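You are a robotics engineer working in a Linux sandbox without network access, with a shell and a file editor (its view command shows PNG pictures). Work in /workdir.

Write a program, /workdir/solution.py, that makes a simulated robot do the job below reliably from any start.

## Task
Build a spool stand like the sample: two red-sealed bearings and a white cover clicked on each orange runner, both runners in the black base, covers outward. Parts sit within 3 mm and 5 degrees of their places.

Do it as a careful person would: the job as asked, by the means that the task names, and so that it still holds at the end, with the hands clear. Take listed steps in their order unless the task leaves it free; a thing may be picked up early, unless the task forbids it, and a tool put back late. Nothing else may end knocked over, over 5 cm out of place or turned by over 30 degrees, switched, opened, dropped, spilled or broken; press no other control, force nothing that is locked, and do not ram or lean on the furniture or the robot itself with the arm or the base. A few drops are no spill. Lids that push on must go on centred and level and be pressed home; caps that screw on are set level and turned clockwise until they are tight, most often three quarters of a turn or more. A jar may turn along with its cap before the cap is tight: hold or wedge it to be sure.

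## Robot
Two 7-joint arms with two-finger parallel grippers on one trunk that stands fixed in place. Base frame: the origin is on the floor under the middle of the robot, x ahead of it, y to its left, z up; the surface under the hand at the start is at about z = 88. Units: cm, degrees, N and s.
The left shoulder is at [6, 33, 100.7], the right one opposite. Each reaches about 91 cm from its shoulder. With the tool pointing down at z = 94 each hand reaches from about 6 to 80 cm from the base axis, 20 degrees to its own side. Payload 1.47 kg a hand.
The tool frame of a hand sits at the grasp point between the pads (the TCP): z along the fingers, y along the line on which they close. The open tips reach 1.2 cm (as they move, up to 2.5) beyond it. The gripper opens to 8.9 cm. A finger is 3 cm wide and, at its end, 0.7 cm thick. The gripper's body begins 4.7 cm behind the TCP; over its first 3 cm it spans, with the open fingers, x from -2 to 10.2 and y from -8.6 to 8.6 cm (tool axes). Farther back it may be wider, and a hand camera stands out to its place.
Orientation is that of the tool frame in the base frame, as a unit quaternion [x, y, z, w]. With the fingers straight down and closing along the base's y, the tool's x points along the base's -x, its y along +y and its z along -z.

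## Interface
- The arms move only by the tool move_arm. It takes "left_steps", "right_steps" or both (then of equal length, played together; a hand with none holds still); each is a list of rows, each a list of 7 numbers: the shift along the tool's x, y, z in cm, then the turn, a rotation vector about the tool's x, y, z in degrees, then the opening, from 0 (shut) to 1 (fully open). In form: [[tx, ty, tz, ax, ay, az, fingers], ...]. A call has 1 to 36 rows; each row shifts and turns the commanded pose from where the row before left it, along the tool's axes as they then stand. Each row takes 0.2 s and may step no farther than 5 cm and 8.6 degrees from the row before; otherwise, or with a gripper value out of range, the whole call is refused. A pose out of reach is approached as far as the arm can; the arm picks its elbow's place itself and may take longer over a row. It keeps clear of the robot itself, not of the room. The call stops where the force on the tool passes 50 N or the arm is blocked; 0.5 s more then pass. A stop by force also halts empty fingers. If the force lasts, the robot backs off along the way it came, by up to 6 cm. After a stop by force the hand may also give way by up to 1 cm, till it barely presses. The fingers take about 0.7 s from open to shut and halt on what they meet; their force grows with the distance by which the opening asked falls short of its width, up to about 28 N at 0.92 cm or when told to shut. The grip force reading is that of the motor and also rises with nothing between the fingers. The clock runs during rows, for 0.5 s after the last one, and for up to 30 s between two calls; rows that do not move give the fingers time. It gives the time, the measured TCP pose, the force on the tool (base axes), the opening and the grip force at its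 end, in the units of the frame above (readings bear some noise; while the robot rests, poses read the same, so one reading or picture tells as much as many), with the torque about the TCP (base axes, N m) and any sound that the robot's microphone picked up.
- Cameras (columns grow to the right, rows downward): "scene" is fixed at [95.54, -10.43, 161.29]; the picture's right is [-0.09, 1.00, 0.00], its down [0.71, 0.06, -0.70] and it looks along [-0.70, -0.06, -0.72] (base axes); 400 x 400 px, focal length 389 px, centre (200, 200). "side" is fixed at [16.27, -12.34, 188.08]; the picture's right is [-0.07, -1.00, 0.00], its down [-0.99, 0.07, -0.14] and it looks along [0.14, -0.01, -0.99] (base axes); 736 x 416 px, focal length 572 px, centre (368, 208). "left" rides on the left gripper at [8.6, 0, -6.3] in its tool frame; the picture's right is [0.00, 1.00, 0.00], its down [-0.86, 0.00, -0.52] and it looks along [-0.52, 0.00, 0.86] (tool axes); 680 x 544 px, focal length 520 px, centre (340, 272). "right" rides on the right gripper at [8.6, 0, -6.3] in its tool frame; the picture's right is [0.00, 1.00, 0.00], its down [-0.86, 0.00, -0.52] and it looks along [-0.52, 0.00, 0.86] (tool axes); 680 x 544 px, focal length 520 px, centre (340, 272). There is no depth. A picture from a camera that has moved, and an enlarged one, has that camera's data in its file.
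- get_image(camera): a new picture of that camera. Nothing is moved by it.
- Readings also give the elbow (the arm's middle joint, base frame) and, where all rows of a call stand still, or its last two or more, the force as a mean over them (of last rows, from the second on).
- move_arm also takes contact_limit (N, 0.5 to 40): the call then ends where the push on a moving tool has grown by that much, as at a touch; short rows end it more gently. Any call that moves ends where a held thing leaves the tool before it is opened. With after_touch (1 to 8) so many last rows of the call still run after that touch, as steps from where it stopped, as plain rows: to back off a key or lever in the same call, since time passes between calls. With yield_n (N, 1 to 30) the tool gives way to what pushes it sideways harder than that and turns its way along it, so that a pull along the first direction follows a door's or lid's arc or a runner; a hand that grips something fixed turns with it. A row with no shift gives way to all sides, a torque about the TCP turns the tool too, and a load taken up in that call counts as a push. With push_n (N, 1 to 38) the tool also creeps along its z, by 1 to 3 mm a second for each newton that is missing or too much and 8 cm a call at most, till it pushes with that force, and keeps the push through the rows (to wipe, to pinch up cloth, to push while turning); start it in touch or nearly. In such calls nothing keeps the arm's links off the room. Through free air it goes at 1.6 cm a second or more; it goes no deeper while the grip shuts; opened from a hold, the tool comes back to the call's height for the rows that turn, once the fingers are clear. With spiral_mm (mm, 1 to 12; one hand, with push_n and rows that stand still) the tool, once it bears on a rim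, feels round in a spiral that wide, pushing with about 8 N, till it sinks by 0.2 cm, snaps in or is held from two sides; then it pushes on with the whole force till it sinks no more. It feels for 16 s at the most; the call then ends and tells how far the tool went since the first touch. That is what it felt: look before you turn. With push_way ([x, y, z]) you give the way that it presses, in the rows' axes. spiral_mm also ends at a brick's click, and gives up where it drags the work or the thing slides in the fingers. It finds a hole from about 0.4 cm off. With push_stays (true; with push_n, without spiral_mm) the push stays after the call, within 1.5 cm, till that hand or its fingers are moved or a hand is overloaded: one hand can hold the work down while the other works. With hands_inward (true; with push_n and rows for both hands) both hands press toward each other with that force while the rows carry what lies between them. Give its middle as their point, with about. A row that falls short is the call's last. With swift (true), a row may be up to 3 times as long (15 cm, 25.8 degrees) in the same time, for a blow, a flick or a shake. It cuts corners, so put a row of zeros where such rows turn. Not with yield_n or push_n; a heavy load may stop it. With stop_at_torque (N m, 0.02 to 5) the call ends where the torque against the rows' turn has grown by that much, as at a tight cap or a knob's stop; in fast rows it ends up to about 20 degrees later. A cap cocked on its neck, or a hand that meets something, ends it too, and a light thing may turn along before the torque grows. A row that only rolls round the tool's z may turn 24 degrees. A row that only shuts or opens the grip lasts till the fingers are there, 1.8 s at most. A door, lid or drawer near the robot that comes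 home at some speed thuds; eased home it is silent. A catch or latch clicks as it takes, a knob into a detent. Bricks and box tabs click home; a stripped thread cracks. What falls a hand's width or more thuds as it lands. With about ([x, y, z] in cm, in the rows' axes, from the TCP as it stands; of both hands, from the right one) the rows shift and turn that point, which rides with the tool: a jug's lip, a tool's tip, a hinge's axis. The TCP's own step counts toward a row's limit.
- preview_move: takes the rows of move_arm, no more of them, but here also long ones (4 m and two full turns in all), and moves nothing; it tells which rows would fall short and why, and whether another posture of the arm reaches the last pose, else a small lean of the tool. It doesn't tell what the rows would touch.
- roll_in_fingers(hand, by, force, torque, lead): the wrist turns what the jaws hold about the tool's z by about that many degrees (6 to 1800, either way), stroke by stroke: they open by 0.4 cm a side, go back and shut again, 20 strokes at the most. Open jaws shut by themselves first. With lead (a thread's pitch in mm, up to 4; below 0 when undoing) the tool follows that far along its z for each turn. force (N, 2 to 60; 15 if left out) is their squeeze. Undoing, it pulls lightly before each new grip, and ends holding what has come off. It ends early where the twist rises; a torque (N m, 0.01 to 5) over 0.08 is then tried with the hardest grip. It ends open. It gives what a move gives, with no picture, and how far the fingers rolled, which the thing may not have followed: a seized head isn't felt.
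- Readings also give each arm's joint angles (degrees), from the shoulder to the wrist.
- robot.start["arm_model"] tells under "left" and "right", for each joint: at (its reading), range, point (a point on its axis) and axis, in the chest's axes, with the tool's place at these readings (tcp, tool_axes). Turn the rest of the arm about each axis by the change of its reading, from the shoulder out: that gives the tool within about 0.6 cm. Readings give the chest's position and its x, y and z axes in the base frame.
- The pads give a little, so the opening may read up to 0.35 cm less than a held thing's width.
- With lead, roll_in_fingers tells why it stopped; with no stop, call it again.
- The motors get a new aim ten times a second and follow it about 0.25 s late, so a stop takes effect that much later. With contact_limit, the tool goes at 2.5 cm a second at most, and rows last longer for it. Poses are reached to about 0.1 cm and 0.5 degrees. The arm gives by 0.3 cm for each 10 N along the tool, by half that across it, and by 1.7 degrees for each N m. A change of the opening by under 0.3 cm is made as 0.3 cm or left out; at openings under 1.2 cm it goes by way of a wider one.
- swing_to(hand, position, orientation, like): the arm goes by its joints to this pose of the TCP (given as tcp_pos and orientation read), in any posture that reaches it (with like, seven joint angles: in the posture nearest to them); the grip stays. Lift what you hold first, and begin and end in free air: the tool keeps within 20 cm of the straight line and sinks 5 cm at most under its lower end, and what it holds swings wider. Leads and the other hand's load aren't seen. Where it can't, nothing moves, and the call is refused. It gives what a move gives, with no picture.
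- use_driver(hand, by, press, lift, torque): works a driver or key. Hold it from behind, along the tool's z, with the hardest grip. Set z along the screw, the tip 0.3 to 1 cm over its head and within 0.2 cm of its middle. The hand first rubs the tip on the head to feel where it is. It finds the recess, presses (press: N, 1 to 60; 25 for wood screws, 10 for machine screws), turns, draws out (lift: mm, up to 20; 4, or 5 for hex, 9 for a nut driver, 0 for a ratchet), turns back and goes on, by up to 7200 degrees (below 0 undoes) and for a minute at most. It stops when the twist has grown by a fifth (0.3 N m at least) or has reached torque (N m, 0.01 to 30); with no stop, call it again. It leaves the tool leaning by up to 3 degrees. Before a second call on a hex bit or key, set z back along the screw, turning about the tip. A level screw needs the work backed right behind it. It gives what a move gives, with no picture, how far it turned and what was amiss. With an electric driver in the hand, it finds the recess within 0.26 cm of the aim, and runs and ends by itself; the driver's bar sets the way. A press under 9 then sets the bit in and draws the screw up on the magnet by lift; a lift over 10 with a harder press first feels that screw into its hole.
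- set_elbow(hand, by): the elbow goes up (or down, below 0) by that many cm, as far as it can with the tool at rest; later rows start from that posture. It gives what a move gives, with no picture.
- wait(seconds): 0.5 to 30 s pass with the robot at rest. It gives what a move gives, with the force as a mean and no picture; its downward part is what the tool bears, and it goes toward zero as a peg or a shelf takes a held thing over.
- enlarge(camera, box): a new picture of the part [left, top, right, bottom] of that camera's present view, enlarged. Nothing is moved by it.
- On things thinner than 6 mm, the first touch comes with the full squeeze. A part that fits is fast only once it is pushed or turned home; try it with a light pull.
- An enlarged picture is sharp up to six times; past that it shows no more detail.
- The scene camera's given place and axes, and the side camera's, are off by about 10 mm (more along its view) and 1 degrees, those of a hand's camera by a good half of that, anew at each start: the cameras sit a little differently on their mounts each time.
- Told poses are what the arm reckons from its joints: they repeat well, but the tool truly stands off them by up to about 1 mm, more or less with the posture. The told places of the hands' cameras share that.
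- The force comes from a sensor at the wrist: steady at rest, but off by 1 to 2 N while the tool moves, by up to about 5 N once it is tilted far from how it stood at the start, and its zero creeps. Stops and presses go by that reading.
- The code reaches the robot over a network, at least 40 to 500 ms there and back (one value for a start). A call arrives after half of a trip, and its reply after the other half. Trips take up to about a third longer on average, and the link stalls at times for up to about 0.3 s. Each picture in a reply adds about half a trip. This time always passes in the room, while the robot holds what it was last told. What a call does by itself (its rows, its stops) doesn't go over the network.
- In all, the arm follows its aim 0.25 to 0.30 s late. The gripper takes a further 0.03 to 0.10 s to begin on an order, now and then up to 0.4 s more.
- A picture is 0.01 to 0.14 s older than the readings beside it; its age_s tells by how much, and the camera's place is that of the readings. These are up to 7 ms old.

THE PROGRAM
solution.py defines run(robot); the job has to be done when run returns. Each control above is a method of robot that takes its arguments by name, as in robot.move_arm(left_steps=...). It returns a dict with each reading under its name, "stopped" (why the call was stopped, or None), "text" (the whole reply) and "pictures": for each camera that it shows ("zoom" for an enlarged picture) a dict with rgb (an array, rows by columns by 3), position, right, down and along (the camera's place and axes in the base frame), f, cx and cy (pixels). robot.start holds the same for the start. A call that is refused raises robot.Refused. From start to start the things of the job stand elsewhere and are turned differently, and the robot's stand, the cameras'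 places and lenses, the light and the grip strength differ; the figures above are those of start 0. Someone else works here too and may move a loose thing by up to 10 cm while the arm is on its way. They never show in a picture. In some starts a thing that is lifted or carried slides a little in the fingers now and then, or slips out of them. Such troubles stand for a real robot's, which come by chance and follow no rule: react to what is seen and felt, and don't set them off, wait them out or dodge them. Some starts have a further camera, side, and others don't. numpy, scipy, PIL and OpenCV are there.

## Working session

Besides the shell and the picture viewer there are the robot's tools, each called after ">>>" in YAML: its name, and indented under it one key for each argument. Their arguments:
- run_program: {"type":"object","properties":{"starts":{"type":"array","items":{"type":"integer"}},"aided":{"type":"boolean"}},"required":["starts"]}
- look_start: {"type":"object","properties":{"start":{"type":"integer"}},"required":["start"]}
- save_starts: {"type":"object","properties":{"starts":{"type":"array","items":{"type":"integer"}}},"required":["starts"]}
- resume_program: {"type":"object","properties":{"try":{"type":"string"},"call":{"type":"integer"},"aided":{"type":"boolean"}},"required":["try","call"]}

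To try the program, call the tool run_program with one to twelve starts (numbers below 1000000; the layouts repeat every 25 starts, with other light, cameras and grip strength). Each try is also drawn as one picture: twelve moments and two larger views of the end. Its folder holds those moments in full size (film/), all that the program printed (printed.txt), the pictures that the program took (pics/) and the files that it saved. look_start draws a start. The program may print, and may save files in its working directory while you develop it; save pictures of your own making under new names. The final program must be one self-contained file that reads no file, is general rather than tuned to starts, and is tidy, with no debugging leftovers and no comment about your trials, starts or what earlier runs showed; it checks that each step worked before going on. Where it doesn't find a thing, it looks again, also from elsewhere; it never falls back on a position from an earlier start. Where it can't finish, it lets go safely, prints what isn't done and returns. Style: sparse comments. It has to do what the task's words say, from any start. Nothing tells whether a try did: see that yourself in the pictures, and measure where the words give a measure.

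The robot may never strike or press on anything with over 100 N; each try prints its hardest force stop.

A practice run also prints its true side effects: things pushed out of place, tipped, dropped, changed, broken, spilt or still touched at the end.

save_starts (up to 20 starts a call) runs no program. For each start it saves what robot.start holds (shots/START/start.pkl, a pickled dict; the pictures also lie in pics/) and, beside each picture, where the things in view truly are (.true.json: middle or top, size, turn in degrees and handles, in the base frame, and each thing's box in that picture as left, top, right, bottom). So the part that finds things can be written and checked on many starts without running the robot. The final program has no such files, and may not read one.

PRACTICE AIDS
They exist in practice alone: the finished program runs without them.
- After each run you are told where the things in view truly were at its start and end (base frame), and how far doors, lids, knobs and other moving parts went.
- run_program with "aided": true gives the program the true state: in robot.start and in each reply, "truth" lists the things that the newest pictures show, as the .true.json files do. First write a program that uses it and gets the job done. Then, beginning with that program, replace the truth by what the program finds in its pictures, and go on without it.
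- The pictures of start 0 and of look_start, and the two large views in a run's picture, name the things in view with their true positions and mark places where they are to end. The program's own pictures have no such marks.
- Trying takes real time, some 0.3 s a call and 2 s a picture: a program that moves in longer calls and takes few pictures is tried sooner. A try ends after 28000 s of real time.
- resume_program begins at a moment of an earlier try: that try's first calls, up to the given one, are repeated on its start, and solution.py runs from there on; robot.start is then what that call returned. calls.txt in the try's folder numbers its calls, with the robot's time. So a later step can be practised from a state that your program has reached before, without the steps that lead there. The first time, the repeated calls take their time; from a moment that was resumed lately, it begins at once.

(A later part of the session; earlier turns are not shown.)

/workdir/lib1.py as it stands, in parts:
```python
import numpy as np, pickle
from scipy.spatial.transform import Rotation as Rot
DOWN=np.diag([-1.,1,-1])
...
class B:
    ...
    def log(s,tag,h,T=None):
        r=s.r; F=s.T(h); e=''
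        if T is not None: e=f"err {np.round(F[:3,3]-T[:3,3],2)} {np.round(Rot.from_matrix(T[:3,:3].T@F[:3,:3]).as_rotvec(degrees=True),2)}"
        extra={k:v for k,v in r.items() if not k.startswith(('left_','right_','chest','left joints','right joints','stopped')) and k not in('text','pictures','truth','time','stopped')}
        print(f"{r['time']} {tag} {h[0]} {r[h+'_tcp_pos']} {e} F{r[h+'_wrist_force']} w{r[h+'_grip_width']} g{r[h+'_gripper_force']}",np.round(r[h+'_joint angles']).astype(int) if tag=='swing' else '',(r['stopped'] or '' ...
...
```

View /workdir/v/m.png

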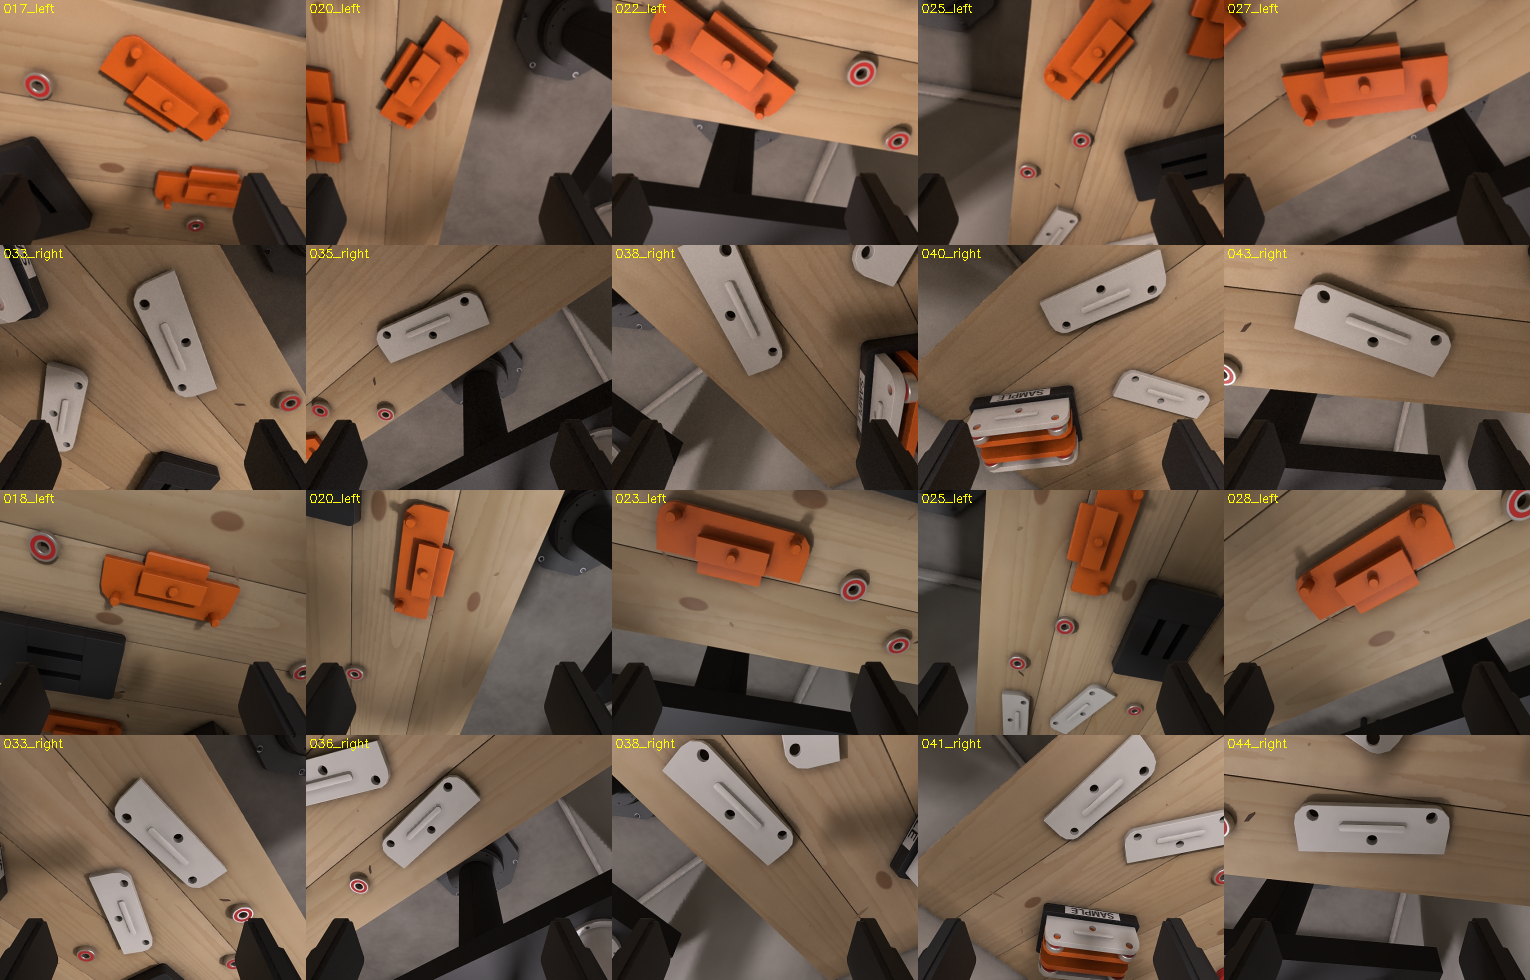

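```bash
cd /workdir; mkdir -p src
cat > src/a_geom.py <<'E'
"""Builds a spool stand: bearings and a cover on each runner, both runners upright in the base.

Units are cm, degrees and N. Poses are 4 x 4 matrices in the robot's base frame.
"""
import itertools

import cv2
import numpy as np
from scipy import ndimage
from scipy.optimize import least_squares
from scipy.spatial.transform import Rotation

inv = np.linalg.inv
norm = np.linalg.norm


class Trouble(Exception):
    """A step did not work."""


# ---------------------------------------------------------------- poses

def frame(rotation=np.eye(3), origin=(0, 0, 0)):
    pose = np.eye(4)
    pose[:3, :3], pose[:3, 3] = rotation, origin
    return pose


def shift(x=0.0, y=0.0, z=0.0):
    return frame(origin=(x, y, z))


def twist(vector):
    """Pose from a shift and a rotation vector."""
    return frame(cv2.Rodrigues(np.radians(np.asarray(vector[3:], float)))[0], vector[:3])


def turn(x=0.0, y=0.0, z=0.0):
    return twist((0, 0, 0, x, y, z))


def rotvec(pose):
    return Rotation.from_matrix(pose[:3, :3]).as_rotvec(degrees=True)


def apply(pose, points):
    return np.asarray(points, float) @ pose[:3, :3].T + pose[:3, 3]


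def raised(pose, by):
    return shift(z=by) @ pose


def heading(vector):
    return np.degrees(np.arctan2(vector[1], vector[0]))


def wrap(angle):
    return (angle + 180) % 360 - 180


def angle_between(a, b):
    return np.degrees(np.arctan2(norm(np.cross(a, b)), np.dot(a, b)))


DOWN = turn(y=180)
UP = np.array([0.0, 0.0, 1.0])


# ---------------------------------------------------------------- shapes of the parts
# Runner and cover: x along the part, y from the edge that meets the base, z out of the lower face.

PLATE, WIDTH, TONGUE, PEG_TOP, COVER_SEAT, RIB = 0.8, 3.7, 1.1, 2.2, 1.6, 0.3
AXLES, MIDDLE_PEG = ((-4.2, 2.9), (4.2, 2.9)), (0.0, 1.1)
BEARING_RADIUS, BEARING_HEIGHT, BEARING_SEAT = 1.1, 0.7, 0.85
BASE_HEIGHT, SLOT_OFFSET = 1.5, 1.35


def circle(centre, radius, count=24):
    angles = np.arange(count) * 2 * np.pi / count
    return np.asarray(centre) + radius * np.c_[np.cos(angles), np.sin(angles)]


def rectangle(x0, x1, y0, y1):
    return np.array([(x0, y0), (x1, y0), (x1, y1), (x0, y1)], float)


def level(outline, z):
    return np.c_[outline, np.full(len(outline), z)]


def prism(outline, z0, z1):
    return np.vstack([level(outline, z0), level(outline, z1)])


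class Shape:
    """Convex solids, and closed curves on their faces, each with its colour."""

    def __init__(self, solids, marks=()):
        self.solids, self.marks = list(solids), list(marks)
        self.points = np.vstack([points for _, points in self.solids])
        self.centre = (self.points.min(0) + self.points.max(0)) / 2

    def at(self, pose):
        return Shape([(colour, apply(pose, points)) for colour, points in self.solids],
                     [(colour, apply(pose, points), pose[:3, :3] @ face, side)
                      for colour, points, face, side in self.marks])

    def __add__(self, other):
        return Shape(self.solids + other.solids, self.marks + other.marks)


def plate_outline():
    corner = circle((4.2, 2.3), 1.4, 12)[:4]
    return np.vstack([[(-5.6, 0), (5.6, 0)], corner, corner[::-1] * (-1, 1)])


def runner_shape():
    tongue = np.vstack([prism(rectangle(-2.5, 2.5, 0.12 - TONGUE, 0.3), 0, PLATE),
                        prism(rectangle(-2.38, 2.38, -TONGUE, 0), 0.12, PLATE - 0.12)])
    pegs = [np.vstack([prism(circle(at, 0.385), PLATE, PEG_TOP - 0.12), level(circle(at, 0.3), PEG_TOP)])
            for at in (*AXLES, MIDDLE_PEG)]
    block = prism(rectangle(-2.6, 2.6, 0.2, 2.0), PLATE, COVER_SEAT)
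    return Shape(('orange', points) for points in [prism(plate_outline(), 0, PLATE), tongue, block, *pegs])


def base_shape():
    corners = np.vstack([circle(at, 0.6, 16) for at in rectangle(-5.6, 5.6, -3.4, 3.4)])
    slots = [level(rectangle(-2.53, 2.53, y - 0.43, y + 0.43), BASE_HEIGHT) for y in (-SLOT_OFFSET, SLOT_OFFSET)]
    return Shape([('black', prism(corners, 0, BASE_HEIGHT))], [('hole', slot, UP, 1) for slot in slots])


SHAPES = {
    'runner': runner_shape(),
    'base': base_shape(),
    'cover': Shape([('white', prism(plate_outline(), 0, PLATE)),
                    ('white', prism(rectangle(-2.3, 2.3, 2.0, 2.3), PLATE, PLATE + RIB))],
                   [('hole', level(circle(at, 0.41), PLATE), UP, 1) for at in (*AXLES, MIDDLE_PEG)]),
    'bearing': Shape([('steel', prism(circle((0, 0), BEARING_RADIUS), 0, BEARING_HEIGHT))],
                     [('red', level(circle((0, 0), radius, 48), z), face, side)
                      for radius, side in ((0.93, 1), (0.56, -1)) for z, face in ((BEARING_HEIGHT, UP), (0, -UP))]),
}


def tip_reach(opening):
    """How far the finger tips stand beyond the TCP; the fingers swing on 5.5 cm links."""
    return np.sqrt(5.5 ** 2 - (opening / 2 - 0.9) ** 2) - 3.0


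def finger_shape(opening):
    inner, tip = opening / 2, tip_reach(opening)
    return Shape(('steel', prism(rectangle(-1.6, 1.6, side * inner, side * (inner + thick)), -4.0, end))
                 for side in (-1, 1) for thick, end in ((0.75, tip), (1.4, tip - 1.8)))


E
cat > src/b_vision.py <<'E'
# ---------------------------------------------------------------- seeing

ON_TABLE = (3, 3, 0.1, 0, 0, 30)


def ramp(values, zero, one):
    return np.clip((values - zero) / (one - zero), 0, 1)


class View:
    """A hand camera's picture, with colours judged against the wood of the table."""

    def __init__(self, picture, correction, blockers, wood=(0.17, 0.24, 4.85)):
        axes = np.column_stack([picture[key] for key in ('right', 'down', 'along')])
        self.told = frame(Rotation.from_matrix(axes).as_matrix(), picture['position'])
        self.pose = self.told @ correction
        self.f, self.middle = picture['f'], np.array([picture['cx'], picture['cy']]) - 0.5
        self.blockers = blockers
        rgb = cv2.GaussianBlur(np.asarray(picture['rgb'], np.float32), (0, 0), 0.8)
        self.size = np.array(rgb.shape[1::-1])
        red, green, blue = cv2.split(rgb + 6)
        tones = np.dstack([np.log(red / green), np.log(green / blue), np.log(green)])
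        woody = (abs(tones[..., 0] - 0.19) < 0.13) & (abs(tones[..., 1] - 0.28) < 0.14)
        self.wood = np.median(tones[woody][::7], 0) if woody.mean() > 0.12 else np.float32(wood)
        warm, yellow, light = cv2.split(tones - self.wood)
        grey = ramp(warm + yellow, -0.1, -0.26)
        self.likeness = {
            'orange': ramp(warm, 0.15, 0.35) * ramp(yellow, -0.02, 0.1),
            'red': ramp(warm - yellow, 0.2, 0.4) * ramp(yellow, 0.08, -0.02),
            'white': grey * ramp(light, -0.85, -0.55),
            'black': np.maximum(grey * ramp(light, -0.2, -0.5), ramp(light, -1.2, -1.5)),
            'wood': ramp(abs(warm - 0.03), 0.14, 0.08) * ramp(abs(yellow - 0.03), 0.18, 0.1) * (light > -1.1),
        }
        # Linear mixes that vanish on the surroundings, so that shadows do not shift an edge.
        self.signal = {
            'orange': red - np.exp(self.wood[0]) * green,
            'red': red - green,
            'white': blue - np.exp(-self.wood[0] - self.wood[1]) * red,
            'black': -40 * np.log(red),
            'hole': -40 * np.log(green),
        }

    def project(self, points, camera=None):
        local = apply(inv(self.pose if camera is None else camera), points)
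        return self.middle + self.f * local[..., :2] / np.maximum(local[..., 2:], 0.5)

    def on_plane(self, pixels, z):
        rays = np.c_[(pixels - self.middle) / self.f, np.ones(len(pixels))] @ self.pose[:3, :3].T
        return self.pose[:3, 3] + rays * (z - self.pose[2, 3]) / np.minimum(rays[:, 2:], -0.05)

    def scale(self, point):
        return self.f / max(apply(inv(self.pose), point)[2], 1.0)

    def inside(self, pixels, margin=0):
        return np.all((pixels >= margin) & (pixels <= self.size - 1 - margin), -1)

    def mask(self, shape):
        mask = np.zeros(self.size[::-1], np.uint8)
        for _, points in shape.solids:
            cv2.fillConvexPoly(mask, cv2.convexHull(np.rint(self.project(points)).astype(np.int32)), 1)
        return mask > 0

    def sample(self, image, pixels):
        pixels = np.asarray(pixels, np.float32)
        grid = pixels.reshape(len(pixels), -1, 2)
        values = cv2.remap(image, grid, None, cv2.INTER_LINEAR, borderMode=cv2.BORDER_REPLICATE)
        return values.reshape(pixels.shape[:-1])


def along_curve(points, pixels, spacing):
    """Evenly spread points of a closed convex curve, and the outward normals of its picture."""
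    sides = np.roll(pixels, -1, 0) - pixels
    lengths = norm(sides, axis=1) + 1e-9
    ends = np.cumsum(lengths)
    count = max(int(ends[-1] / spacing), 12)
    places = (np.arange(count) + 0.5) * ends[-1] / count
    side = np.searchsorted(ends, places)
    rest = ((ends[side] - places) / lengths[side])[:, None]
    sense = np.sign(np.sum(pixels[:, 0] * sides[:, 1] - pixels[:, 1] * sides[:, 0]))
    normals = sense * sides[side, ::-1] * (1, -1) / lengths[side, None]
    return points[side] * rest + np.roll(points, -1, 0)[side] * (1 - rest), normals


def first_hits(view, solids, pixels):
    """For each pixel's ray, the depth and the colour of the nearest solid."""
    rays = np.c_[(pixels - view.middle) / view.f, np.ones(len(pixels))]
    depth, colours = np.full(len(pixels), np.inf), np.full(len(pixels), '', 'U6')
    to_camera = inv(view.pose)
    for colour, points in solids:
        faces = ConvexHull(apply(to_camera, points)).equations
        slope = rays @ faces[:, :3].T
        cut = -faces[:, 3] / np.where(abs(slope) < 1e-9, 1e-9, slope)
        enter, leave = np.where(slope < 0, cut, 0).max(1), np.where(slope >= 0, cut, np.inf).min(1)
        hit = (enter < leave) & (enter < depth)
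        depth[hit], colours[hit] = enter[hit], colour
    return depth, colours


def visible_edges(view, shape, pose):
    """Points of the shape at which the picture should change colour: points, normals, colours."""
    placed = shape.at(pose)
    spacing = np.clip(0.12 * view.scale(placed.centre), 2.5, 8)
    curves = []
    for colour, points in placed.solids:
        if colour != 'steel':
            pixels = view.project(points)
            hull = cv2.convexHull(pixels.astype(np.float32), returnPoints=False)[:, 0]
            curves.append((*along_curve(points[hull], pixels[hull], spacing), colour))
    for colour, points, face, side in placed.marks:
        if angle_between(face, view.pose[:3, 3] - points[0]) < 68:
            points, normals = along_curve(points, view.project(points), 0.7 * spacing)
            curves.append((points, side * normals, colour))
    if not curves:
        return np.zeros((0, 3)), np.zeros((0, 2)), np.zeros(0, 'U6')
    points, normals = (np.vstack([curve[i] for curve in curves]) for i in (0, 1))
    colours = np.concatenate([[colour] * len(spread) for spread, _, colour in curves])
    pixels = view.project(points)
    probes = np.vstack([pixels + reach * normals for reach in (-2, 1, 3)])
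    depth, behind = (a.reshape(3, -1) for a in first_hits(view, placed.solids + view.blockers.solids, probes))
    hidden = (depth < apply(inv(view.pose), points)[:, 2] - 0.3) & (behind != colours)
    blends = (behind[1:] == colours) | ((behind[1:] == 'steel') & (colours == 'white'))
    keep = view.inside(pixels, 5) & ~hidden.any(0) & ~blends.any(0)
    return apply(inv(pose), points[keep]), normals[keep], colours[keep]


def find_edges(view, pixels, normals, colours, reach):
    """How far along each normal the picture's edge lies; NaN where there is none."""
    steps = np.arange(-int(reach) - 6, int(reach) + 6.1, 0.5)
    offsets = np.full(len(pixels), np.nan)
    for colour in set(colours):
        rows = np.flatnonzero(colours == colour)
        lines = pixels[rows, None] + steps[:, None] * normals[rows, None]
        across = normals[rows, None, ::-1] * (1.5, -1.5)
        signal = sum(view.sample(view.signal[colour], lines + k * across) for k in (-1, 0, 1)) / 3
        fall = -ndimage.gaussian_filter1d(signal, 1.5, axis=1, order=1)
        if colour == 'hole':
            near, seen = np.broadcast_to(abs(steps) <= min(reach, 5), fall.shape), True
        else:
            likeness = view.sample(view.likeness[colour], lines)
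            change = ndimage.correlate1d(likeness, np.r_[np.ones(8), 0, -np.ones(8)] / 8, axis=1, mode='nearest')
            score = change * (abs(steps) <= reach) * (1 - 0.3 * abs(steps) / reach)
            near, seen = abs(steps - steps[score.argmax(1), None]) <= 3, score.max(1) > 0.25
        peak = np.where(near, fall, -np.inf).argmax(1)
        before, top, after = (fall[np.arange(len(rows)), peak + k] for k in (-1, 0, 1))
        found = seen & (top >= before) & (top >= after) & (top > 0.5)
        exact = steps[peak] + 0.25 * (after - before) / np.maximum(2 * top - before - after, 1e-6)
        offsets[rows[found]] = exact[found]
    return offsets


class Fit:
    """The pose at which a shape's edges match a picture.

    freedom gives the expected error of the guess along and about `axes`; 0 holds that part fixed.
    """

    def __init__(self, view, shape, guess, freedom=ON_TABLE, axes=np.eye(3), search=1.0):
        self.view, self.pose, self.score, self.count = view, guess, 0.0, 0
        pivot = frame(axes, apply(guess, shape.centre))
        local, freedom = inv(pivot) @ guess, np.array(freedom, float)
        scale = view.scale(pivot[:3, 3])
        state = np.zeros(6)

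        def posed(values):
            return pivot @ twist(values * freedom) @ local

        for reach in np.maximum(search * scale * np.array([1, 0.6, 0.3, 0.1, 0]), 4):
            points, normals, colours = visible_edges(view, shape, posed(state))
            if len(points) < 12:
                return
            pixels = view.project(apply(posed(state), points))
            offsets = find_edges(view, pixels, normals, colours, reach)
            seen = np.isfinite(offsets) & ((colours != 'hole') | (reach < 8))
            if seen.sum() < 10:
                return
            points, normals, targets = points[seen], normals[seen], (pixels + offsets[:, None] * normals)[seen]

            def misses(values):
                return np.sum((view.project(apply(posed(values), points)) - targets) * normals, 1)

            miss = misses(state)
            slopes = np.column_stack([(misses(state + 1e-3 * unit) - miss) / 1e-3 for unit in np.eye(6)])
            for softness in (1, 0.5, 0.3, 0.2, 0.15):
                weighted = slopes.T * 0.3 / (1 + (miss / (softness * reach)) ** 2) * (4 / reach) ** 2
                state -= np.linalg.solve(weighted @ slopes + np.eye(6), weighted @ miss + state)
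                miss = misses(state)
        close = abs(miss) < max(1.3, 0.035 * scale)
        matched = np.zeros(len(seen), bool)
        matched[seen] = close
        self.pose, self.count, self.score = posed(state), int(close.sum()), matched.mean()
        self.share = {colour: matched[colours == colour].mean() for colour in set(colours)}
        self.points, self.normals, self.targets = points[close], normals[close], targets[close]


def camera_correction(groups, table):
    """The camera's offset on its mount, from fits of resting parts seen from several sides."""
    def misses(values):
        result = []
        for fits, (x, y, yaw) in zip(groups, values[6:].reshape(-1, 3)):
            pose = shift(x, y, table - fits[0].pose[2, 3]) @ fits[0].pose @ turn(z=yaw)
            for fit in fits:
                pixels = fit.view.project(apply(pose, fit.points), fit.view.told @ twist(values[:6]))
                result.append(np.sum((pixels - fit.targets) * fit.normals, 1))
        return np.concatenate(result + [0.1 * values])

    solved = least_squares(misses, np.zeros(6 + 3 * len(groups)), loss='soft_l1')
    return twist(solved.x[:6]), np.percentile(abs(solved.fun), 90)


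E
sed -i 's/^from scipy.spatial.transform import Rotation/from scipy.spatial import ConvexHull\n&/' src/a_geom.py
cat > dv.py <<'E'
import pickle,glob,time,sys
exec(open('src/a_geom.py').read()+open('src/b_vision.py').read())
np.set_printoptions(suppress=True,precision=3,linewidth=200)
KIND={'runner':'runner','runner cover':'cover','stand base':'base','red-sealed bearing':'bearing'}
def tpose(t):
    k=KIND[t['name']];c=SHAPES[k].centre
    return k,shift(*t['centre'][:2],88)@turn(z=t['yaw'])@shift(-c[0],-c[1])
def draw(rgb,view,items):
    im=cv2.cvtColor(np.asarray(rgb,np.uint8),cv2.COLOR_RGB2BGR)
    for shape,pose in items:
        p,n,c=visible_edges(view,shape,pose)
        for u in view.project(apply(pose,p)): cv2.circle(im,tuple(np.rint(u).astype(int)),1,(0,255,0),-1)
    return im
E
cat > t.py <<'E'
from dv import *
allf=[]
for f in sorted(glob.glob('runs/006*/shots.pkl')):
    S=pickle.load(open(f,'rb'))
    for h in('left','right'):
        groups={};t0=time.time()
        for s in S:
            if s['h']!=h or s['tag']!='cal':continue
            v=View(s['pic'],np.eye(4),finger_shape(s['w'][h]).at(s['T'][h]))
            for t in s['truth']:
                if t['name'] not in KIND:continue
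                k,P=tpose(t)
                if v.inside(v.project(apply(P,SHAPES[k].points))).mean()<.7:continue
                F=Fit(v,SHAPES[k],P,(3,3,1,1,1,30) if k!='bearing' else (3,3,1,0,0,0),search=1.5)
                if F.score>.6:groups.setdefault((k,tuple(t['centre'])),[]).append(F)
                else: print('  low',k,round(F.score,2),F.count)
        G={k:g for k,g in groups.items() if len(g)>1}
        C,r=camera_correction(list(G.values()),88)
        print(f[5:16],h,C[:3,3],rotvec(C),round(r,2),[(k[0],len(g),round(float(np.mean([x.score for x in g])),2)) for k,g in G.items()],round(time.time()-t0,1))
        for k,g in G.items():
            out=[]
            for x in g:
                x.view.pose=x.view.told@C
                P=x.view.pose@inv(x.view.told)@x.pose
                P=shift(*P[:2,3],88)@turn(z=heading(P[:3,0]))
                F=Fit(x.view,SHAPES[k[0]],P);out.append([*(apply(F.pose,SHAPES[k[0]].centre)[:2]-k[1][:2]),F.pose[2,3]-88,heading(F.pose[:3,0])])
                p,n,c=visible_edges(F.view,SHAPES[k[0]],F.pose);o=find_edges(F.view,F.view.project(apply(F.pose,p)),n,c,5)/F.view.scale(F.pose[:3,3])
                allf.append((k[0],p,o))
            if len(g)>2:print('     ',k[0],'mean',np.mean(out,0)[:3],'sd',np.std(out,0))
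pickle.dump(allf,open('v/res.pkl','wb'))
E
python3 t.py
```

```text
006_start0/ left [0.494 0.525 0.034] [ 0.131 -0.44   0.122] 1.09 [('runner', 5, 0.82), ('bearing', 3, 1.0), ('bearing', 2, 1.0), ('bearing', 2, 1.0)] 0.7
      runner mean [-0.07  -0.037 -0.015] sd [0.011 0.017 0.036 0.157]
      bearing mean [-0.068 -0.002 -0.021] sd [0.002 0.011 0.001 2.038]
  low cover 0.6 195
  low cover 0.17 55
006_start0/ right [ 0.309 -0.086  0.191] [-0.354 -0.383  0.082] 2.1 [('bearing', 3, 1.0), ('cover', 3, 0.81), ('bearing', 2, 1.0)] 0.5
      bearing mean [ 0.084  0.013 -0.023] sd [0.046 0.022 0.005 3.356]
      cover mean [ 0.005 -0.041  0.014] sd [0.034 0.055 0.009 0.08 ]
  low bearing 0.07 8
  low bearing 0.1 8
  low bearing 0.11 9
006_start1/ left [0.59  0.203 0.474] [-0.26   0.764 -0.2  ] 1.03 [('runner', 5, 0.84), ('runner', 2, 0.84), ('bearing', 2, 0.81)] 0.7
      runner mean [-0.037 -0.057 -0.033] sd [0.011 0.019 0.036 0.037]
  low bearing 0.0 0
  low cover 0.57 187
006_start1/ right [ 0.27   0.076 -0.188] [-0.006 -1.033  0.958] 1.23 [('bearing', 2, 1.0), ('cover', 4, 0.74), ('cover', 2, 0.95)] 0.4
      cover mean [-0.01  -0.059 -0.024] sd [0.049 0.032 0.116 0.038]
  low bearing 0.0 0
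  low runner 0.56 138
006_start10 left [0.753 0.144 0.272] [-0.59  -1.35   2.325] 1.09 [('base', 2, 0.97), ('runner', 4, 0.81), ('bearing', 3, 0.93), ('bearing', 2, 1.0)] 0.6
      runner mean [ 0.112 -0.051  0.005] sd [0.021 0.013 0.03  0.161]
      bearing mean [-0.409 -0.02  -0.034] sd [0.012 0.003 0.01  3.985]
006_start10 right [ 0.336 -0.308 -0.493] [ 0.462 -0.056  0.241] 1.59 [('bearing', 2, 1.0), ('cover', 5, 0.78)] 0.3
      cover mean [ 0.031  0.095 -0.007] sd [0.029 0.038 0.088 0.082]
  low bearing 0.6 57
  low bearing 0.11 10
  low bearing 0.11 9
  low bearing 0.0 0
006_start16 left [-0.475  0.725  0.64 ] [-0.132 -0.338  0.737] 0.9 [('runner', 5, 0.86)] 0.4
      runner mean [ 0.002  0.1   -0.016] sd [0.005 0.006 0.026 0.065]
  low bearing 0.0 0
  low cover 0.59 190
006_start16 right [-0.022 -0.386 -1.216] [ 0.067  0.354 -0.413] 0.93 [('bearing', 3, 0.88), ('cover', 4, 0.7)] 0.3
      bearing mean [-0.071  0.083 -0.033] sd [0.028 0.013 0.024 3.908]
      cover mean [-0.063  0.104 -0.039] sd [0.014 0.035 0.046 0.01 ]
006_start21 left [ 0.074 -0.137  0.258] [-0.129  0.401 -0.848] 1.01 [('runner', 5, 0.89), ('runner', 2, 0.96), ('bearing', 2, 0.99)] 0.6
      runner mean [ 0.017  0.045 -0.025] sd [0.006 0.026 0.036 0.035]
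  low cover 0.6 194
006_start21 right [ 0.277  0.359 -1.377] [ 0.17   0.387 -1.149] 0.9 [('bearing', 3, 0.75), ('bearing', 2, 1.0), ('bearing', 2, 1.0), ('bearing', 4, 1.0), ('cover', 4, 0.81), ('cover', 2, 0.91)] 0.7
      bearing mean [-0.194  0.004 -0.039] sd [  0.021   0.021   0.017 163.591]
      bearing mean [ 0.008 -0.049 -0.028] sd [0.009 0.019 0.003 1.287]
      cover mean [ 0.032 -0.008  0.009] sd [0.012 0.003 0.029 0.013]
  low runner 0.57 124
  low bearing 0.0 0
  low bearing 0.0 0
006_start5/ left [-0.033  0.161  0.565] [ 0.574 -0.367  0.409] 1.14 [('runner', 4, 0.92), ('bearing', 4, 0.79), ('runner', 2, 0.99), ('bearing', 2, 1.0)] 0.6
      runner mean [ 0.084  0.041 -0.049] sd [0.011 0.027 0.055 0.103]
      bearing mean [ 0.026  0.006 -0.045] sd [0.029 0.014 0.006 3.218]
  low bearing 0.0 0
  low cover 0.52 170
006_start5/ right [ 0.957 -0.453 -0.342] [-0.255 -0.522 -0.208] 1.13 [('cover', 4, 0.81)] 0.2
      cover mean [-0.05  -0.003 -0.052] sd [0.021 0.021 0.07  0.077]
```

```bash
cd /workdir; cat > t2.py <<'E'
import pickle,numpy as np
A=pickle.load(open('v/res.pkl','rb'))
def name(k,p):
    x,y,z=abs(p[0]),p[1],p[2]
    if k=='bearing': return f'r{np.hypot(x,y):.1f}'
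    if k=='base': return ('slot' if x<3 and abs(y)<2 else 'out')+('end' if (x>6.1 or (2.5<x<3 and abs(y)<1.75 and abs(y)>.95)) else 'corner' if x>5.6 else 'side')+f' z{z:.1f}'
    if np.hypot(x-4.2,y-2.9)<.5 or np.hypot(x,y-1.1)<.5:
        c=(4.2,2.9) if x>2 else (0,1.1);d=np.array([x-c[0],y-c[1]]);i=np.argmax(abs(d))
        return ('axle' if x>2 else 'mid')+('+' if d[i]>0 else '-')+'xy'[i]+(' top' if z>2.17 else ' sh' if z>2.05 else '')
    zz=f' z{z:.1f}' if min(abs(z-np.array([0,.8,1.6,.12,.68])))<.005 else ' v'
    if z>.81: return 'block'+zz
    if y<-1.05: return 'tongue tip'+zz
    if y<-.9 and x<2.45: return 'tongue tip0'+zz
    if y<-.02: return 'tongue side'+zz
    if y<.02: return 'bottom'+zz
    if y>3.68: return 'top'+zz
    if x>5.58: return 'end'+zz
    return f'corner{int(np.degrees(np.arctan2(y-2.3,x-4.2))//10)}'
D={}
for k,P,o in A:
    for p,e in zip(P,o): D.setdefault((k,name(k,p)),[]).append(e)
for i,(k,v) in enumerate(sorted((k,v) for k,v in D.items() if len(v)>25)):
    v=np.array(v);print(f'{k[0][:3]} {k[1]:17s}{len(v):5d} nan{np.isnan(v).mean():.1f}',*[f'{x:+.3f}' for x in np.nanpercentile(v,[20,50,80])],end='\n' if i%2 else ' | ')
E
python3 t2.py
```

```text
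bas outend z0.0         61 nan0.0 +0.003 +0.006 +0.009 | bas outend z1.5         85 nan0.0 +0.001 +0.003 +0.007
bas outside z0.0       166 nan0.0 -0.016 -0.011 -0.008 | bas outside z1.5       101 nan0.0 -0.014 -0.002 +0.005
bas slotend z1.5        55 nan0.0 -0.006 +0.005 +0.021 | bas slotside z1.5      426 nan0.0 -0.034 -0.020 +0.002
bea r0.6              1601 nan0.0 -0.045 -0.037 -0.028 | bea r0.9              2688 nan0.0 -0.024 -0.016 -0.010
cov axle+x             400 nan0.1 -0.043 -0.008 +0.021 | cov axle+y             423 nan0.1 -0.013 +0.015 +0.031
cov axle-x             403 nan0.1 -0.071 -0.043 -0.018 | cov axle-y             415 nan0.0 -0.085 -0.064 -0.042
cov bottom v            53 nan0.0 -0.019 -0.001 +0.008 | cov bottom z-0.0        47 nan0.0 -0.010 -0.005 -0.001
cov bottom z0.0        847 nan0.0 -0.021 -0.005 -0.001 | cov bottom z0.8       1547 nan0.0 -0.006 -0.002 +0.002
cov corner0             65 nan0.0 -0.001 +0.004 +0.011 | cov corner1             95 nan0.0 -0.001 +0.004 +0.011
cov corner2            134 nan0.0 -0.013 +0.001 +0.009 | cov corner3            109 nan0.0 -0.017 +0.002 +0.022
cov corner4            101 nan0.0 -0.011 +0.003 +0.016 | cov corner5            120 nan0.0 -0.045 -0.002 +0.016
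cov corner6            120 nan0.0 -0.101 +0.004 +0.025 | cov corner7            108 nan0.0 -0.170 +0.022 +0.043
cov corner8             70 nan0.1 -0.140 +0.007 +0.032 | cov end z0.0           191 nan0.0 -0.088 -0.026 +0.003
cov end z0.8           750 nan0.0 -0.001 +0.005 +0.011 | cov mid+x              402 nan0.1 -0.051 -0.021 +0.000
cov mid+y              205 nan0.1 -0.051 -0.032 -0.016 | cov mid-y              203 nan0.0 -0.035 -0.016 +0.000
cov top z-0.0           52 nan0.2 -0.238 -0.082 -0.026 | cov top z0.0           929 nan0.2 -0.253 -0.090 -0.028
cov top z0.8           939 nan0.0 -0.030 -0.023 -0.004 | run axle+x sh           90 nan0.0 -0.009 +0.018 +0.032
run axle+y sh          129 nan0.0 +0.040 +0.054 +0.064 | run block z1.6          63 nan0.2 -0.042 -0.022 -0.005
run bottom v            96 nan0.0 -0.042 -0.026 -0.016 | run bottom z-0.0        76 nan0.2 -0.049 -0.030 -0.013
run bottom z0.0        778 nan0.1 -0.047 -0.027 -0.009 | run bottom z0.8        608 nan0.0 -0.037 -0.029 -0.012
run corner0             79 nan0.0 -0.010 +0.000 +0.006 | run corner1            108 nan0.0 -0.007 +0.002 +0.007
run corner2            122 nan0.0 -0.010 +0.001 +0.007 | run corner3            109 nan0.0 -0.003 +0.006 +0.023
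run corner4             93 nan0.0 +0.002 +0.010 +0.027 | run corner5             98 nan0.0 +0.003 +0.016 +0.031
run corner6            102 nan0.0 -0.004 +0.022 +0.048 | run corner7             68 nan0.0 +0.026 +0.049 +0.064
run corner8             57 nan0.1 +0.018 +0.036 +0.049 | run end z0.0           279 nan0.0 -0.042 -0.015 -0.000
run end z0.8           801 nan0.0 -0.011 -0.003 +0.004 | run tongue side v       87 nan0.0 -0.013 +0.004 +0.021
run tongue side z0.0   144 nan0.2 -0.027 -0.000 +0.021 | run tongue side z0.8   285 nan0.0 +0.004 +0.014 +0.029
run tongue tip v        69 nan0.0 +0.015 +0.036 +0.050 | run tongue tip z0.1    671 nan0.2 +0.005 +0.032 +0.046
run tongue tip z0.7    613 nan0.0 +0.033 +0.053 +0.076 | run top z-0.0           49 nan0.2 -0.010 -0.005 -0.002
run top z0.0           735 nan0.2 -0.010 -0.006 -0.001 | run top z0.8          1353 nan0.0 -0.015 -0.006 +0.001
```

```bash
cd /workdir; cat > t3.py <<'E'
from dv import *
import json
def load(n):
    p=json.load(open(f'runs/003_start0/pics/{n}_zoom.json'));p['rgb']=cv2.imread(f'runs/003_start0/pics/{n}_zoom.png')[...,::-1].copy();return p
outs=[]
for n,t,z in(('002',dict(name='runner',centre=[29.6,-.4],yaw=-116),.8),('022',dict(name='runner cover',centre=[28.5,-24.2],yaw=41),.8)):
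    p=load(n);v=View(p,np.eye(4),finger_shape(8).at(shift(0,0,200)));k,P=tpose(t)
    F=Fit(v,SHAPES[k],P,(3,3,1,0,0,30),search=1.2)
    s=140
    X,Y=np.meshgrid(np.arange(-.6,6,1/s),np.arange(4.1,-1.4,-1/s))
    px=v.project(apply(F.pose,np.dstack([X,Y,X*0+z]))).astype(np.float32)
    im=cv2.remap(p['rgb'][...,::-1].copy(),px,None,cv2.INTER_CUBIC)
    if k=='cover': im=cv2.convertScaleAbs(im,alpha=1.7)
    for q in plate_outline(): cv2.circle(im,(int((q[0]+.6)*s),int((4.1-q[1])*s)),2,(0,255,0),-1)
    outs.append(im)
    print(k,F.score,apply(inv(F.pose),v.pose[:3,3]))
    # outline by rays
    sig=v.signal['orange'] if k=='runner' else cv2.GaussianBlur(p['rgb'][...,2].astype(np.float32),(0,0),.8)
    def edge(a,d,z,sig=sig,L=.25):
        ts=np.arange(-L,L,.002);pts=np.c_[np.array(a)+ts[:,None]*np.array(d),ts*0+z]
        pr=v.sample(sig,v.project(apply(F.pose,pts)));g=abs(ndimage.gaussian_filter1d(pr,8,order=1));return ts[g.argmax()]
    print('bottom',np.array([-edge((x,0),(0,-1),z) for x in(-5,-4,-3,3,4,5)]),'top',np.array([3.7+edge((x,3.7),(0,1),z) for x in(-3,-2,0,2,3)]),'ends',np.array([5.6+edge((5.6*s,y),(s,0),z) for s in(-1,1) for y in(.5,1.5,2)]))
    for s in(-1,1):print('corner',np.array([1.4+edge((s*(4.2+1.4*np.cos(a)),2.3+1.4*np.sin(a)),(s*np.cos(a),np.sin(a)),z) for a in np.radians(np.arange(-10,101,5))]))
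    lum=cv2.GaussianBlur(p['rgb'].astype(np.float32).sum(2),(0,0),.7)
    if k=='runner':
        print('tongue',np.array([1.1+edge((x,-1.1),(0,-1),.7) for x in(-2,0,2)]),np.array([2.5+edge((2.5*s,-.5),(s,0),.8) for s in(-1,1)]))
        print('block',np.array([2.6+edge((2.6*s,1),(s,0),1.6,lum,.12) for s in(-1,1)]),.2+edge((1,.2),(0,1),1.6,lum,.12),2+edge((1,2),(0,1),1.6,lum,.12))
    for c in(*AXLES,MIDDLE_PEG):
        r0,zz=(.31,2.2) if k=='runner' else (.41,.8)
        an=np.radians(np.arange(0,360,10));D=np.c_[np.cos(an),np.sin(an)]
        r=np.array([r0+edge(c+r0*d,d,zz,lum,.075) for d in D])
        sol=least_squares(lambda x:r-x[2]-D@x[:2],[0,0,r0],loss='cauchy',f_scale=.005);print(c,sol.x,np.median(abs(sol.fun)))
cv2.imwrite('v/m.png',np.hstack(outs))
E
python3 t3.py
```

```text
runner 0.8127490039840638 [-0.361  1.721 24.923]
bottom [0.016 0.016 0.014 0.018 0.022 0.024] top [3.694 3.694 3.694 3.694 3.696] ends [5.6   5.6   5.6   5.598 5.598 5.598]
corner [1.422 1.404 1.398 1.378 1.362 1.358 1.362 1.378 1.402 1.388 1.374 1.368 1.372 1.386 1.41  1.402 1.4   1.406 1.418 1.41  1.402 1.41  1.422]
corner [1.42  1.402 1.398 1.378 1.362 1.356 1.36  1.376 1.4   1.386 1.37  1.364 1.368 1.384 1.408 1.4   1.396 1.402 1.414 1.402 1.398 1.404 1.42 ]
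tongue [1.146 1.146 1.142] [2.502 2.516]
block [2.574 2.588] 0.22400000000000014 1.996
(-4.2, 2.9) [0.015 0.018 0.339] 0.010462788457837924
(4.2, 2.9) [-0.012  0.024  0.34 ] 0.009937676201759525
(0.0, 1.1) [0.015 0.025 0.293] 0.0020436995845668805
cover 0.8696969696969697 [ 0.053  1.553 24.155]
bottom [ 0.002  0.002 -0.     0.008  0.006  0.006] top [3.694 3.698 3.686 3.688 3.674] ends [5.602 5.604 5.602 5.6   5.6   5.602]
corner [1.424 1.402 1.402 1.378 1.362 1.35  1.356 1.374 1.398 1.378 1.37  1.362 1.368 1.386 1.406 1.392 1.402 1.398 1.414 1.4   1.4   1.404 1.406]
corner [1.424 1.41  1.398 1.372 1.364 1.358 1.364 1.38  1.402 1.378 1.362 1.354 1.364 1.382 1.398 1.392 1.382 1.388 1.4   1.384 1.38  1.39  1.408]
(-4.2, 2.9) [-0.009  0.057  0.412] 0.002294180580841871
(4.2, 2.9) [0.02  0.047 0.408] 0.0025518908401895753
(0.0, 1.1) [0.007 0.011 0.391] 0.002013588363148495
```

View /workdir/v/m.png

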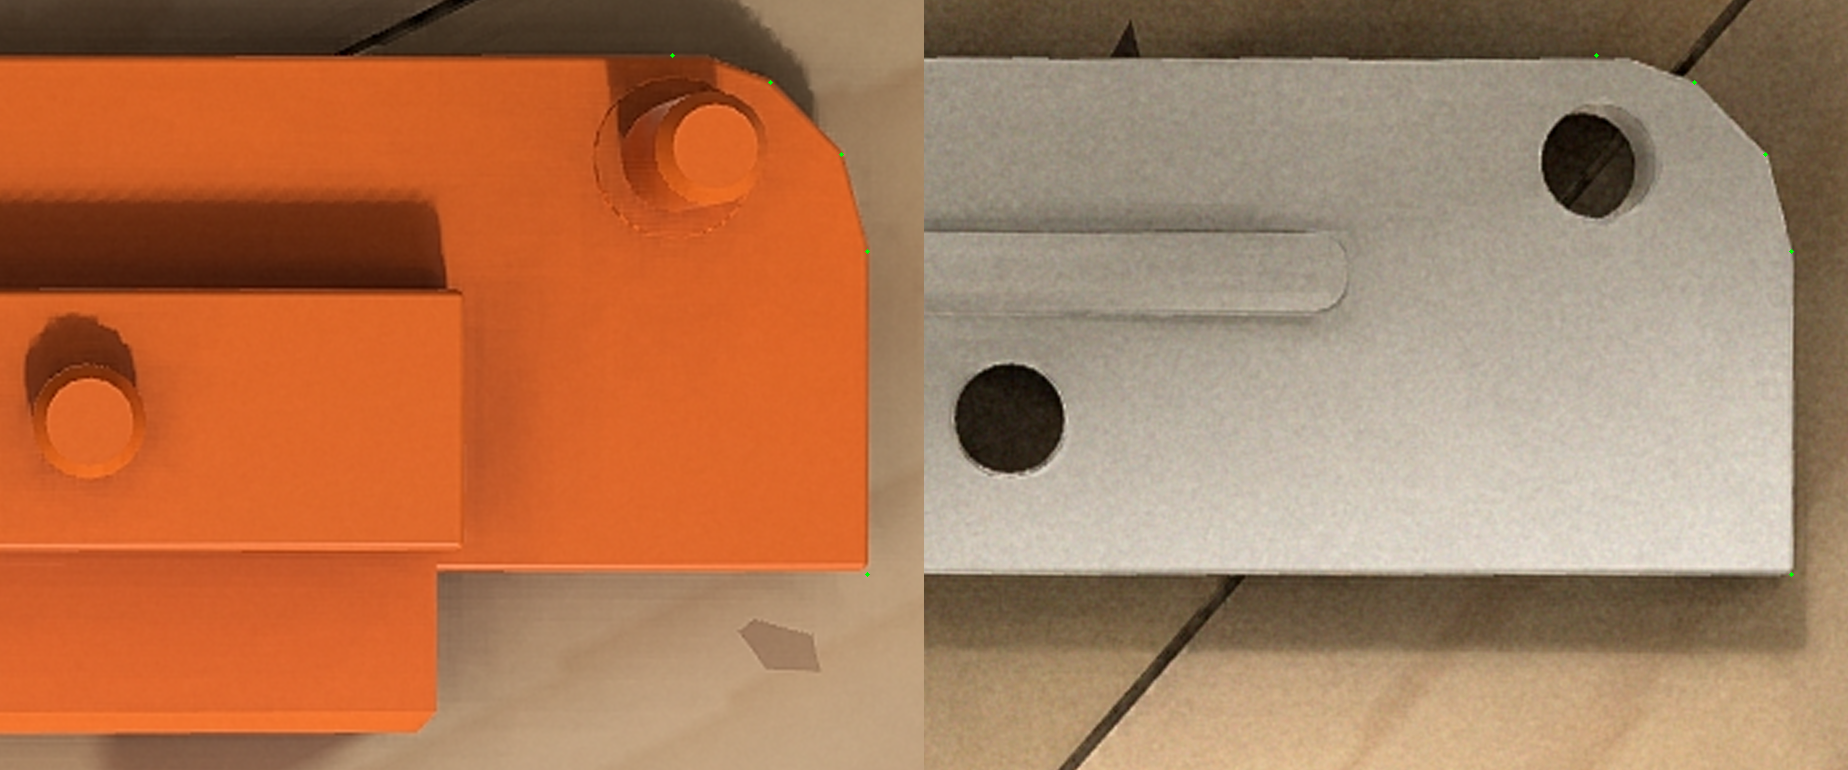

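```bash
cd /workdir; python3 - <<'E'
s=open('src/a_geom.py').read()
s=s.replace("0.8, 3.7, 1.1, 2.2, 1.6, 0.3","0.8, 3.68, 1.15, 2.2, 1.6, 0.3").replace("((-4.2, 2.9), (4.2, 2.9))","((-4.215, 2.95), (4.215, 2.95))")
s=s.replace("""    corner = circle((4.2, 2.3), 1.4, 12)[:4]
    return np.vstack([[(-5.6, 0), (5.6, 0)], corner, corner[::-1] * (-1, 1)])""","""    half = np.array([(5.6, 0), (5.6, 2.25), (5.42, 2.99), (4.9, 3.5), (4.43, WIDTH)])
    return np.vstack([half, half[::-1] * (-1, 1)])""")
s=s.replace("0.12 - TONGUE","0.15 - TONGUE").replace("(-2.38, 2.38, -TONGUE, 0), 0.12, PLATE - 0.12","(-2.35, 2.35, -TONGUE, 0), 0.15, PLATE - 0.15").replace("0.385","0.38").replace("(-2.6, 2.6, 0.2, 2.0)","(-2.58, 2.58, 0.2, 1.98)")
s=s.replace("y - 0.43, y + 0.43","y - 0.42, y + 0.42").replace("((0.93, 1), (0.56, -1))","((0.92, 1), (0.59, -1))")
open('src/a_geom.py','w').write(s)
E
python3 t.py | grep -E "cover mean|runner mean" | sed -e 's/mean.*sd//' | tr -d '\n'; echo; python3 t2.py | tr '|' '\n' | grep -E "cov (top|end|bottom|axle|mid)|bea|run (axle|tongue tip|top z0.0|end z0.0|bottom z0.0)" | paste - -
sed -i "s/'white': blue - np.exp/'white': blue - 0.5 * np.exp/" src/b_vision.py;  python3 t.py | grep -E "cover mean" | sed -e 's/mean.*sd//' | tr -d '\n'; echo; python3 t2.py | tr '|' '\n' | grep -E "cov (top|end|bottom) z0"| paste - -
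```

```text
      runner  [0.009 0.016 0.021 0.074]      cover  [0.063 0.061 0.044 0.085]      runner  [0.011 0.015 0.032 0.026]      cover  [0.022 0.016 0.059 0.046]      runner  [0.014 0.034 0.028 0.102]      cover  [0.027 0.042 0.079 0.095]      runner  [0.004 0.004 0.024 0.041]      cover  [0.018 0.026 0.038 0.061]      runner  [0.004 0.02  0.024 0.049]      cover  [0.014 0.015 0.048 0.028]      runner  [0.014 0.024 0.049 0.128]      cover  [0.015 0.019 0.048 0.028]
bea r0.6              1619 nan0.0 -0.015 -0.008 -0.001 	 bea r0.9              2540 nan0.0 -0.016 -0.008 -0.004
cov axle+x             473 nan0.1 -0.035 -0.013 -0.000 	 cov axle+y             511 nan0.1 -0.041 -0.023 -0.008
cov axle-x             448 nan0.1 -0.053 -0.026 -0.014 	 cov axle-y             411 nan0.1 -0.037 -0.022 -0.006
cov bottom v            56 nan0.0 -0.022 -0.004 +0.019 	 cov bottom z-0.0        29 nan0.0 -0.126 -0.006 -0.000
cov bottom z0.0        787 nan0.0 -0.106 -0.005 +0.000 	 cov bottom z0.8       1903 nan0.0 -0.010 -0.005 +0.001
 cov end z0.0           234 nan0.0 -0.107 -0.006 +0.015	cov end z0.8           830 nan0.0 +0.001 +0.007 +0.012 
 cov mid+x              448 nan0.1 -0.044 -0.022 -0.005	cov mid+y              227 nan0.1 -0.040 -0.032 -0.019 
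 cov mid-y              224 nan0.0 -0.035 -0.017 -0.006	cov top z0.0           385 nan0.1 -0.274 -0.179 -0.010 
 cov top z0.8           232 nan0.0 -0.011 -0.006 +0.004	run axle+x sh           85 nan0.0 -0.011 -0.003 +0.005 
 run axle+y sh          147 nan0.0 -0.005 +0.005 +0.011	run axle+y top          27 nan0.0 +0.001 +0.008 +0.013 
run bottom z0.0        803 nan0.1 -0.029 -0.017 -0.002 	 run end z0.0           281 nan0.0 -0.057 -0.014 -0.001
run tongue tip v      1442 nan0.1 +0.008 +0.019 +0.030 	 run top z0.0           323 nan0.3 -0.007 -0.002 +0.002
      cover  [0.062 0.061 0.041 0.087]      cover  [0.023 0.016 0.058 0.046]      cover  [0.027 0.042 0.079 0.094]      cover  [0.018 0.025 0.036 0.07 ]      cover  [0.016 0.015 0.049 0.03 ]      cover  [0.016 0.02  0.049 0.026]
cov bottom z0.0        749 nan0.0 -0.118 -0.005 -0.000 	 cov bottom z0.8       1903 nan0.0 -0.010 -0.006 +0.000
 cov end z0.0           230 nan0.0 -0.106 -0.006 +0.021	cov end z0.8           830 nan0.0 +0.001 +0.006 +0.011 
cov top z0.0           375 nan0.0 -0.289 -0.210 -0.161 	 cov top z0.8           184 nan0.0 -0.012 -0.006 +0.006
```

```bash
cd /workdir; sed -i 's/y>3.68/y>3.66/' t2.py; cat > t3.py <<'E'
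from dv import *
outs=[]
for f in ['runs/006_start0/shots.pkl','runs/006_start10/shots.pkl']:
    S=pickle.load(open(f,'rb'));h='right'
    for s in [s for s in S if s['h']==h and s['tag']=='cal'][:4]:
        v=View(s['pic'],np.eye(4),finger_shape(s['w'][h]).at(s['T'][h]))
        t=min((t for t in s['truth'] if t['name']=='runner cover'),key=lambda t:norm(np.array(t['centre'])-s['T'][h][:3,3]))
        k,P=tpose(t);F=Fit(v,SHAPES[k],P,(3,3,1,1,1,30),search=1.5)
        im=draw(s['pic']['rgb'],v,[(SHAPES[k],F.pose)]);c=v.project(apply(F.pose,SHAPES[k].centre))
        outs.append(cv2.getRectSubPix(im,(380,380),tuple(map(float,c))))
cv2.imwrite('v/m.png',np.vstack([np.hstack(outs[:4]),np.hstack(outs[4:])]))
E
python3 t3.py
```

```text
(no output)
```

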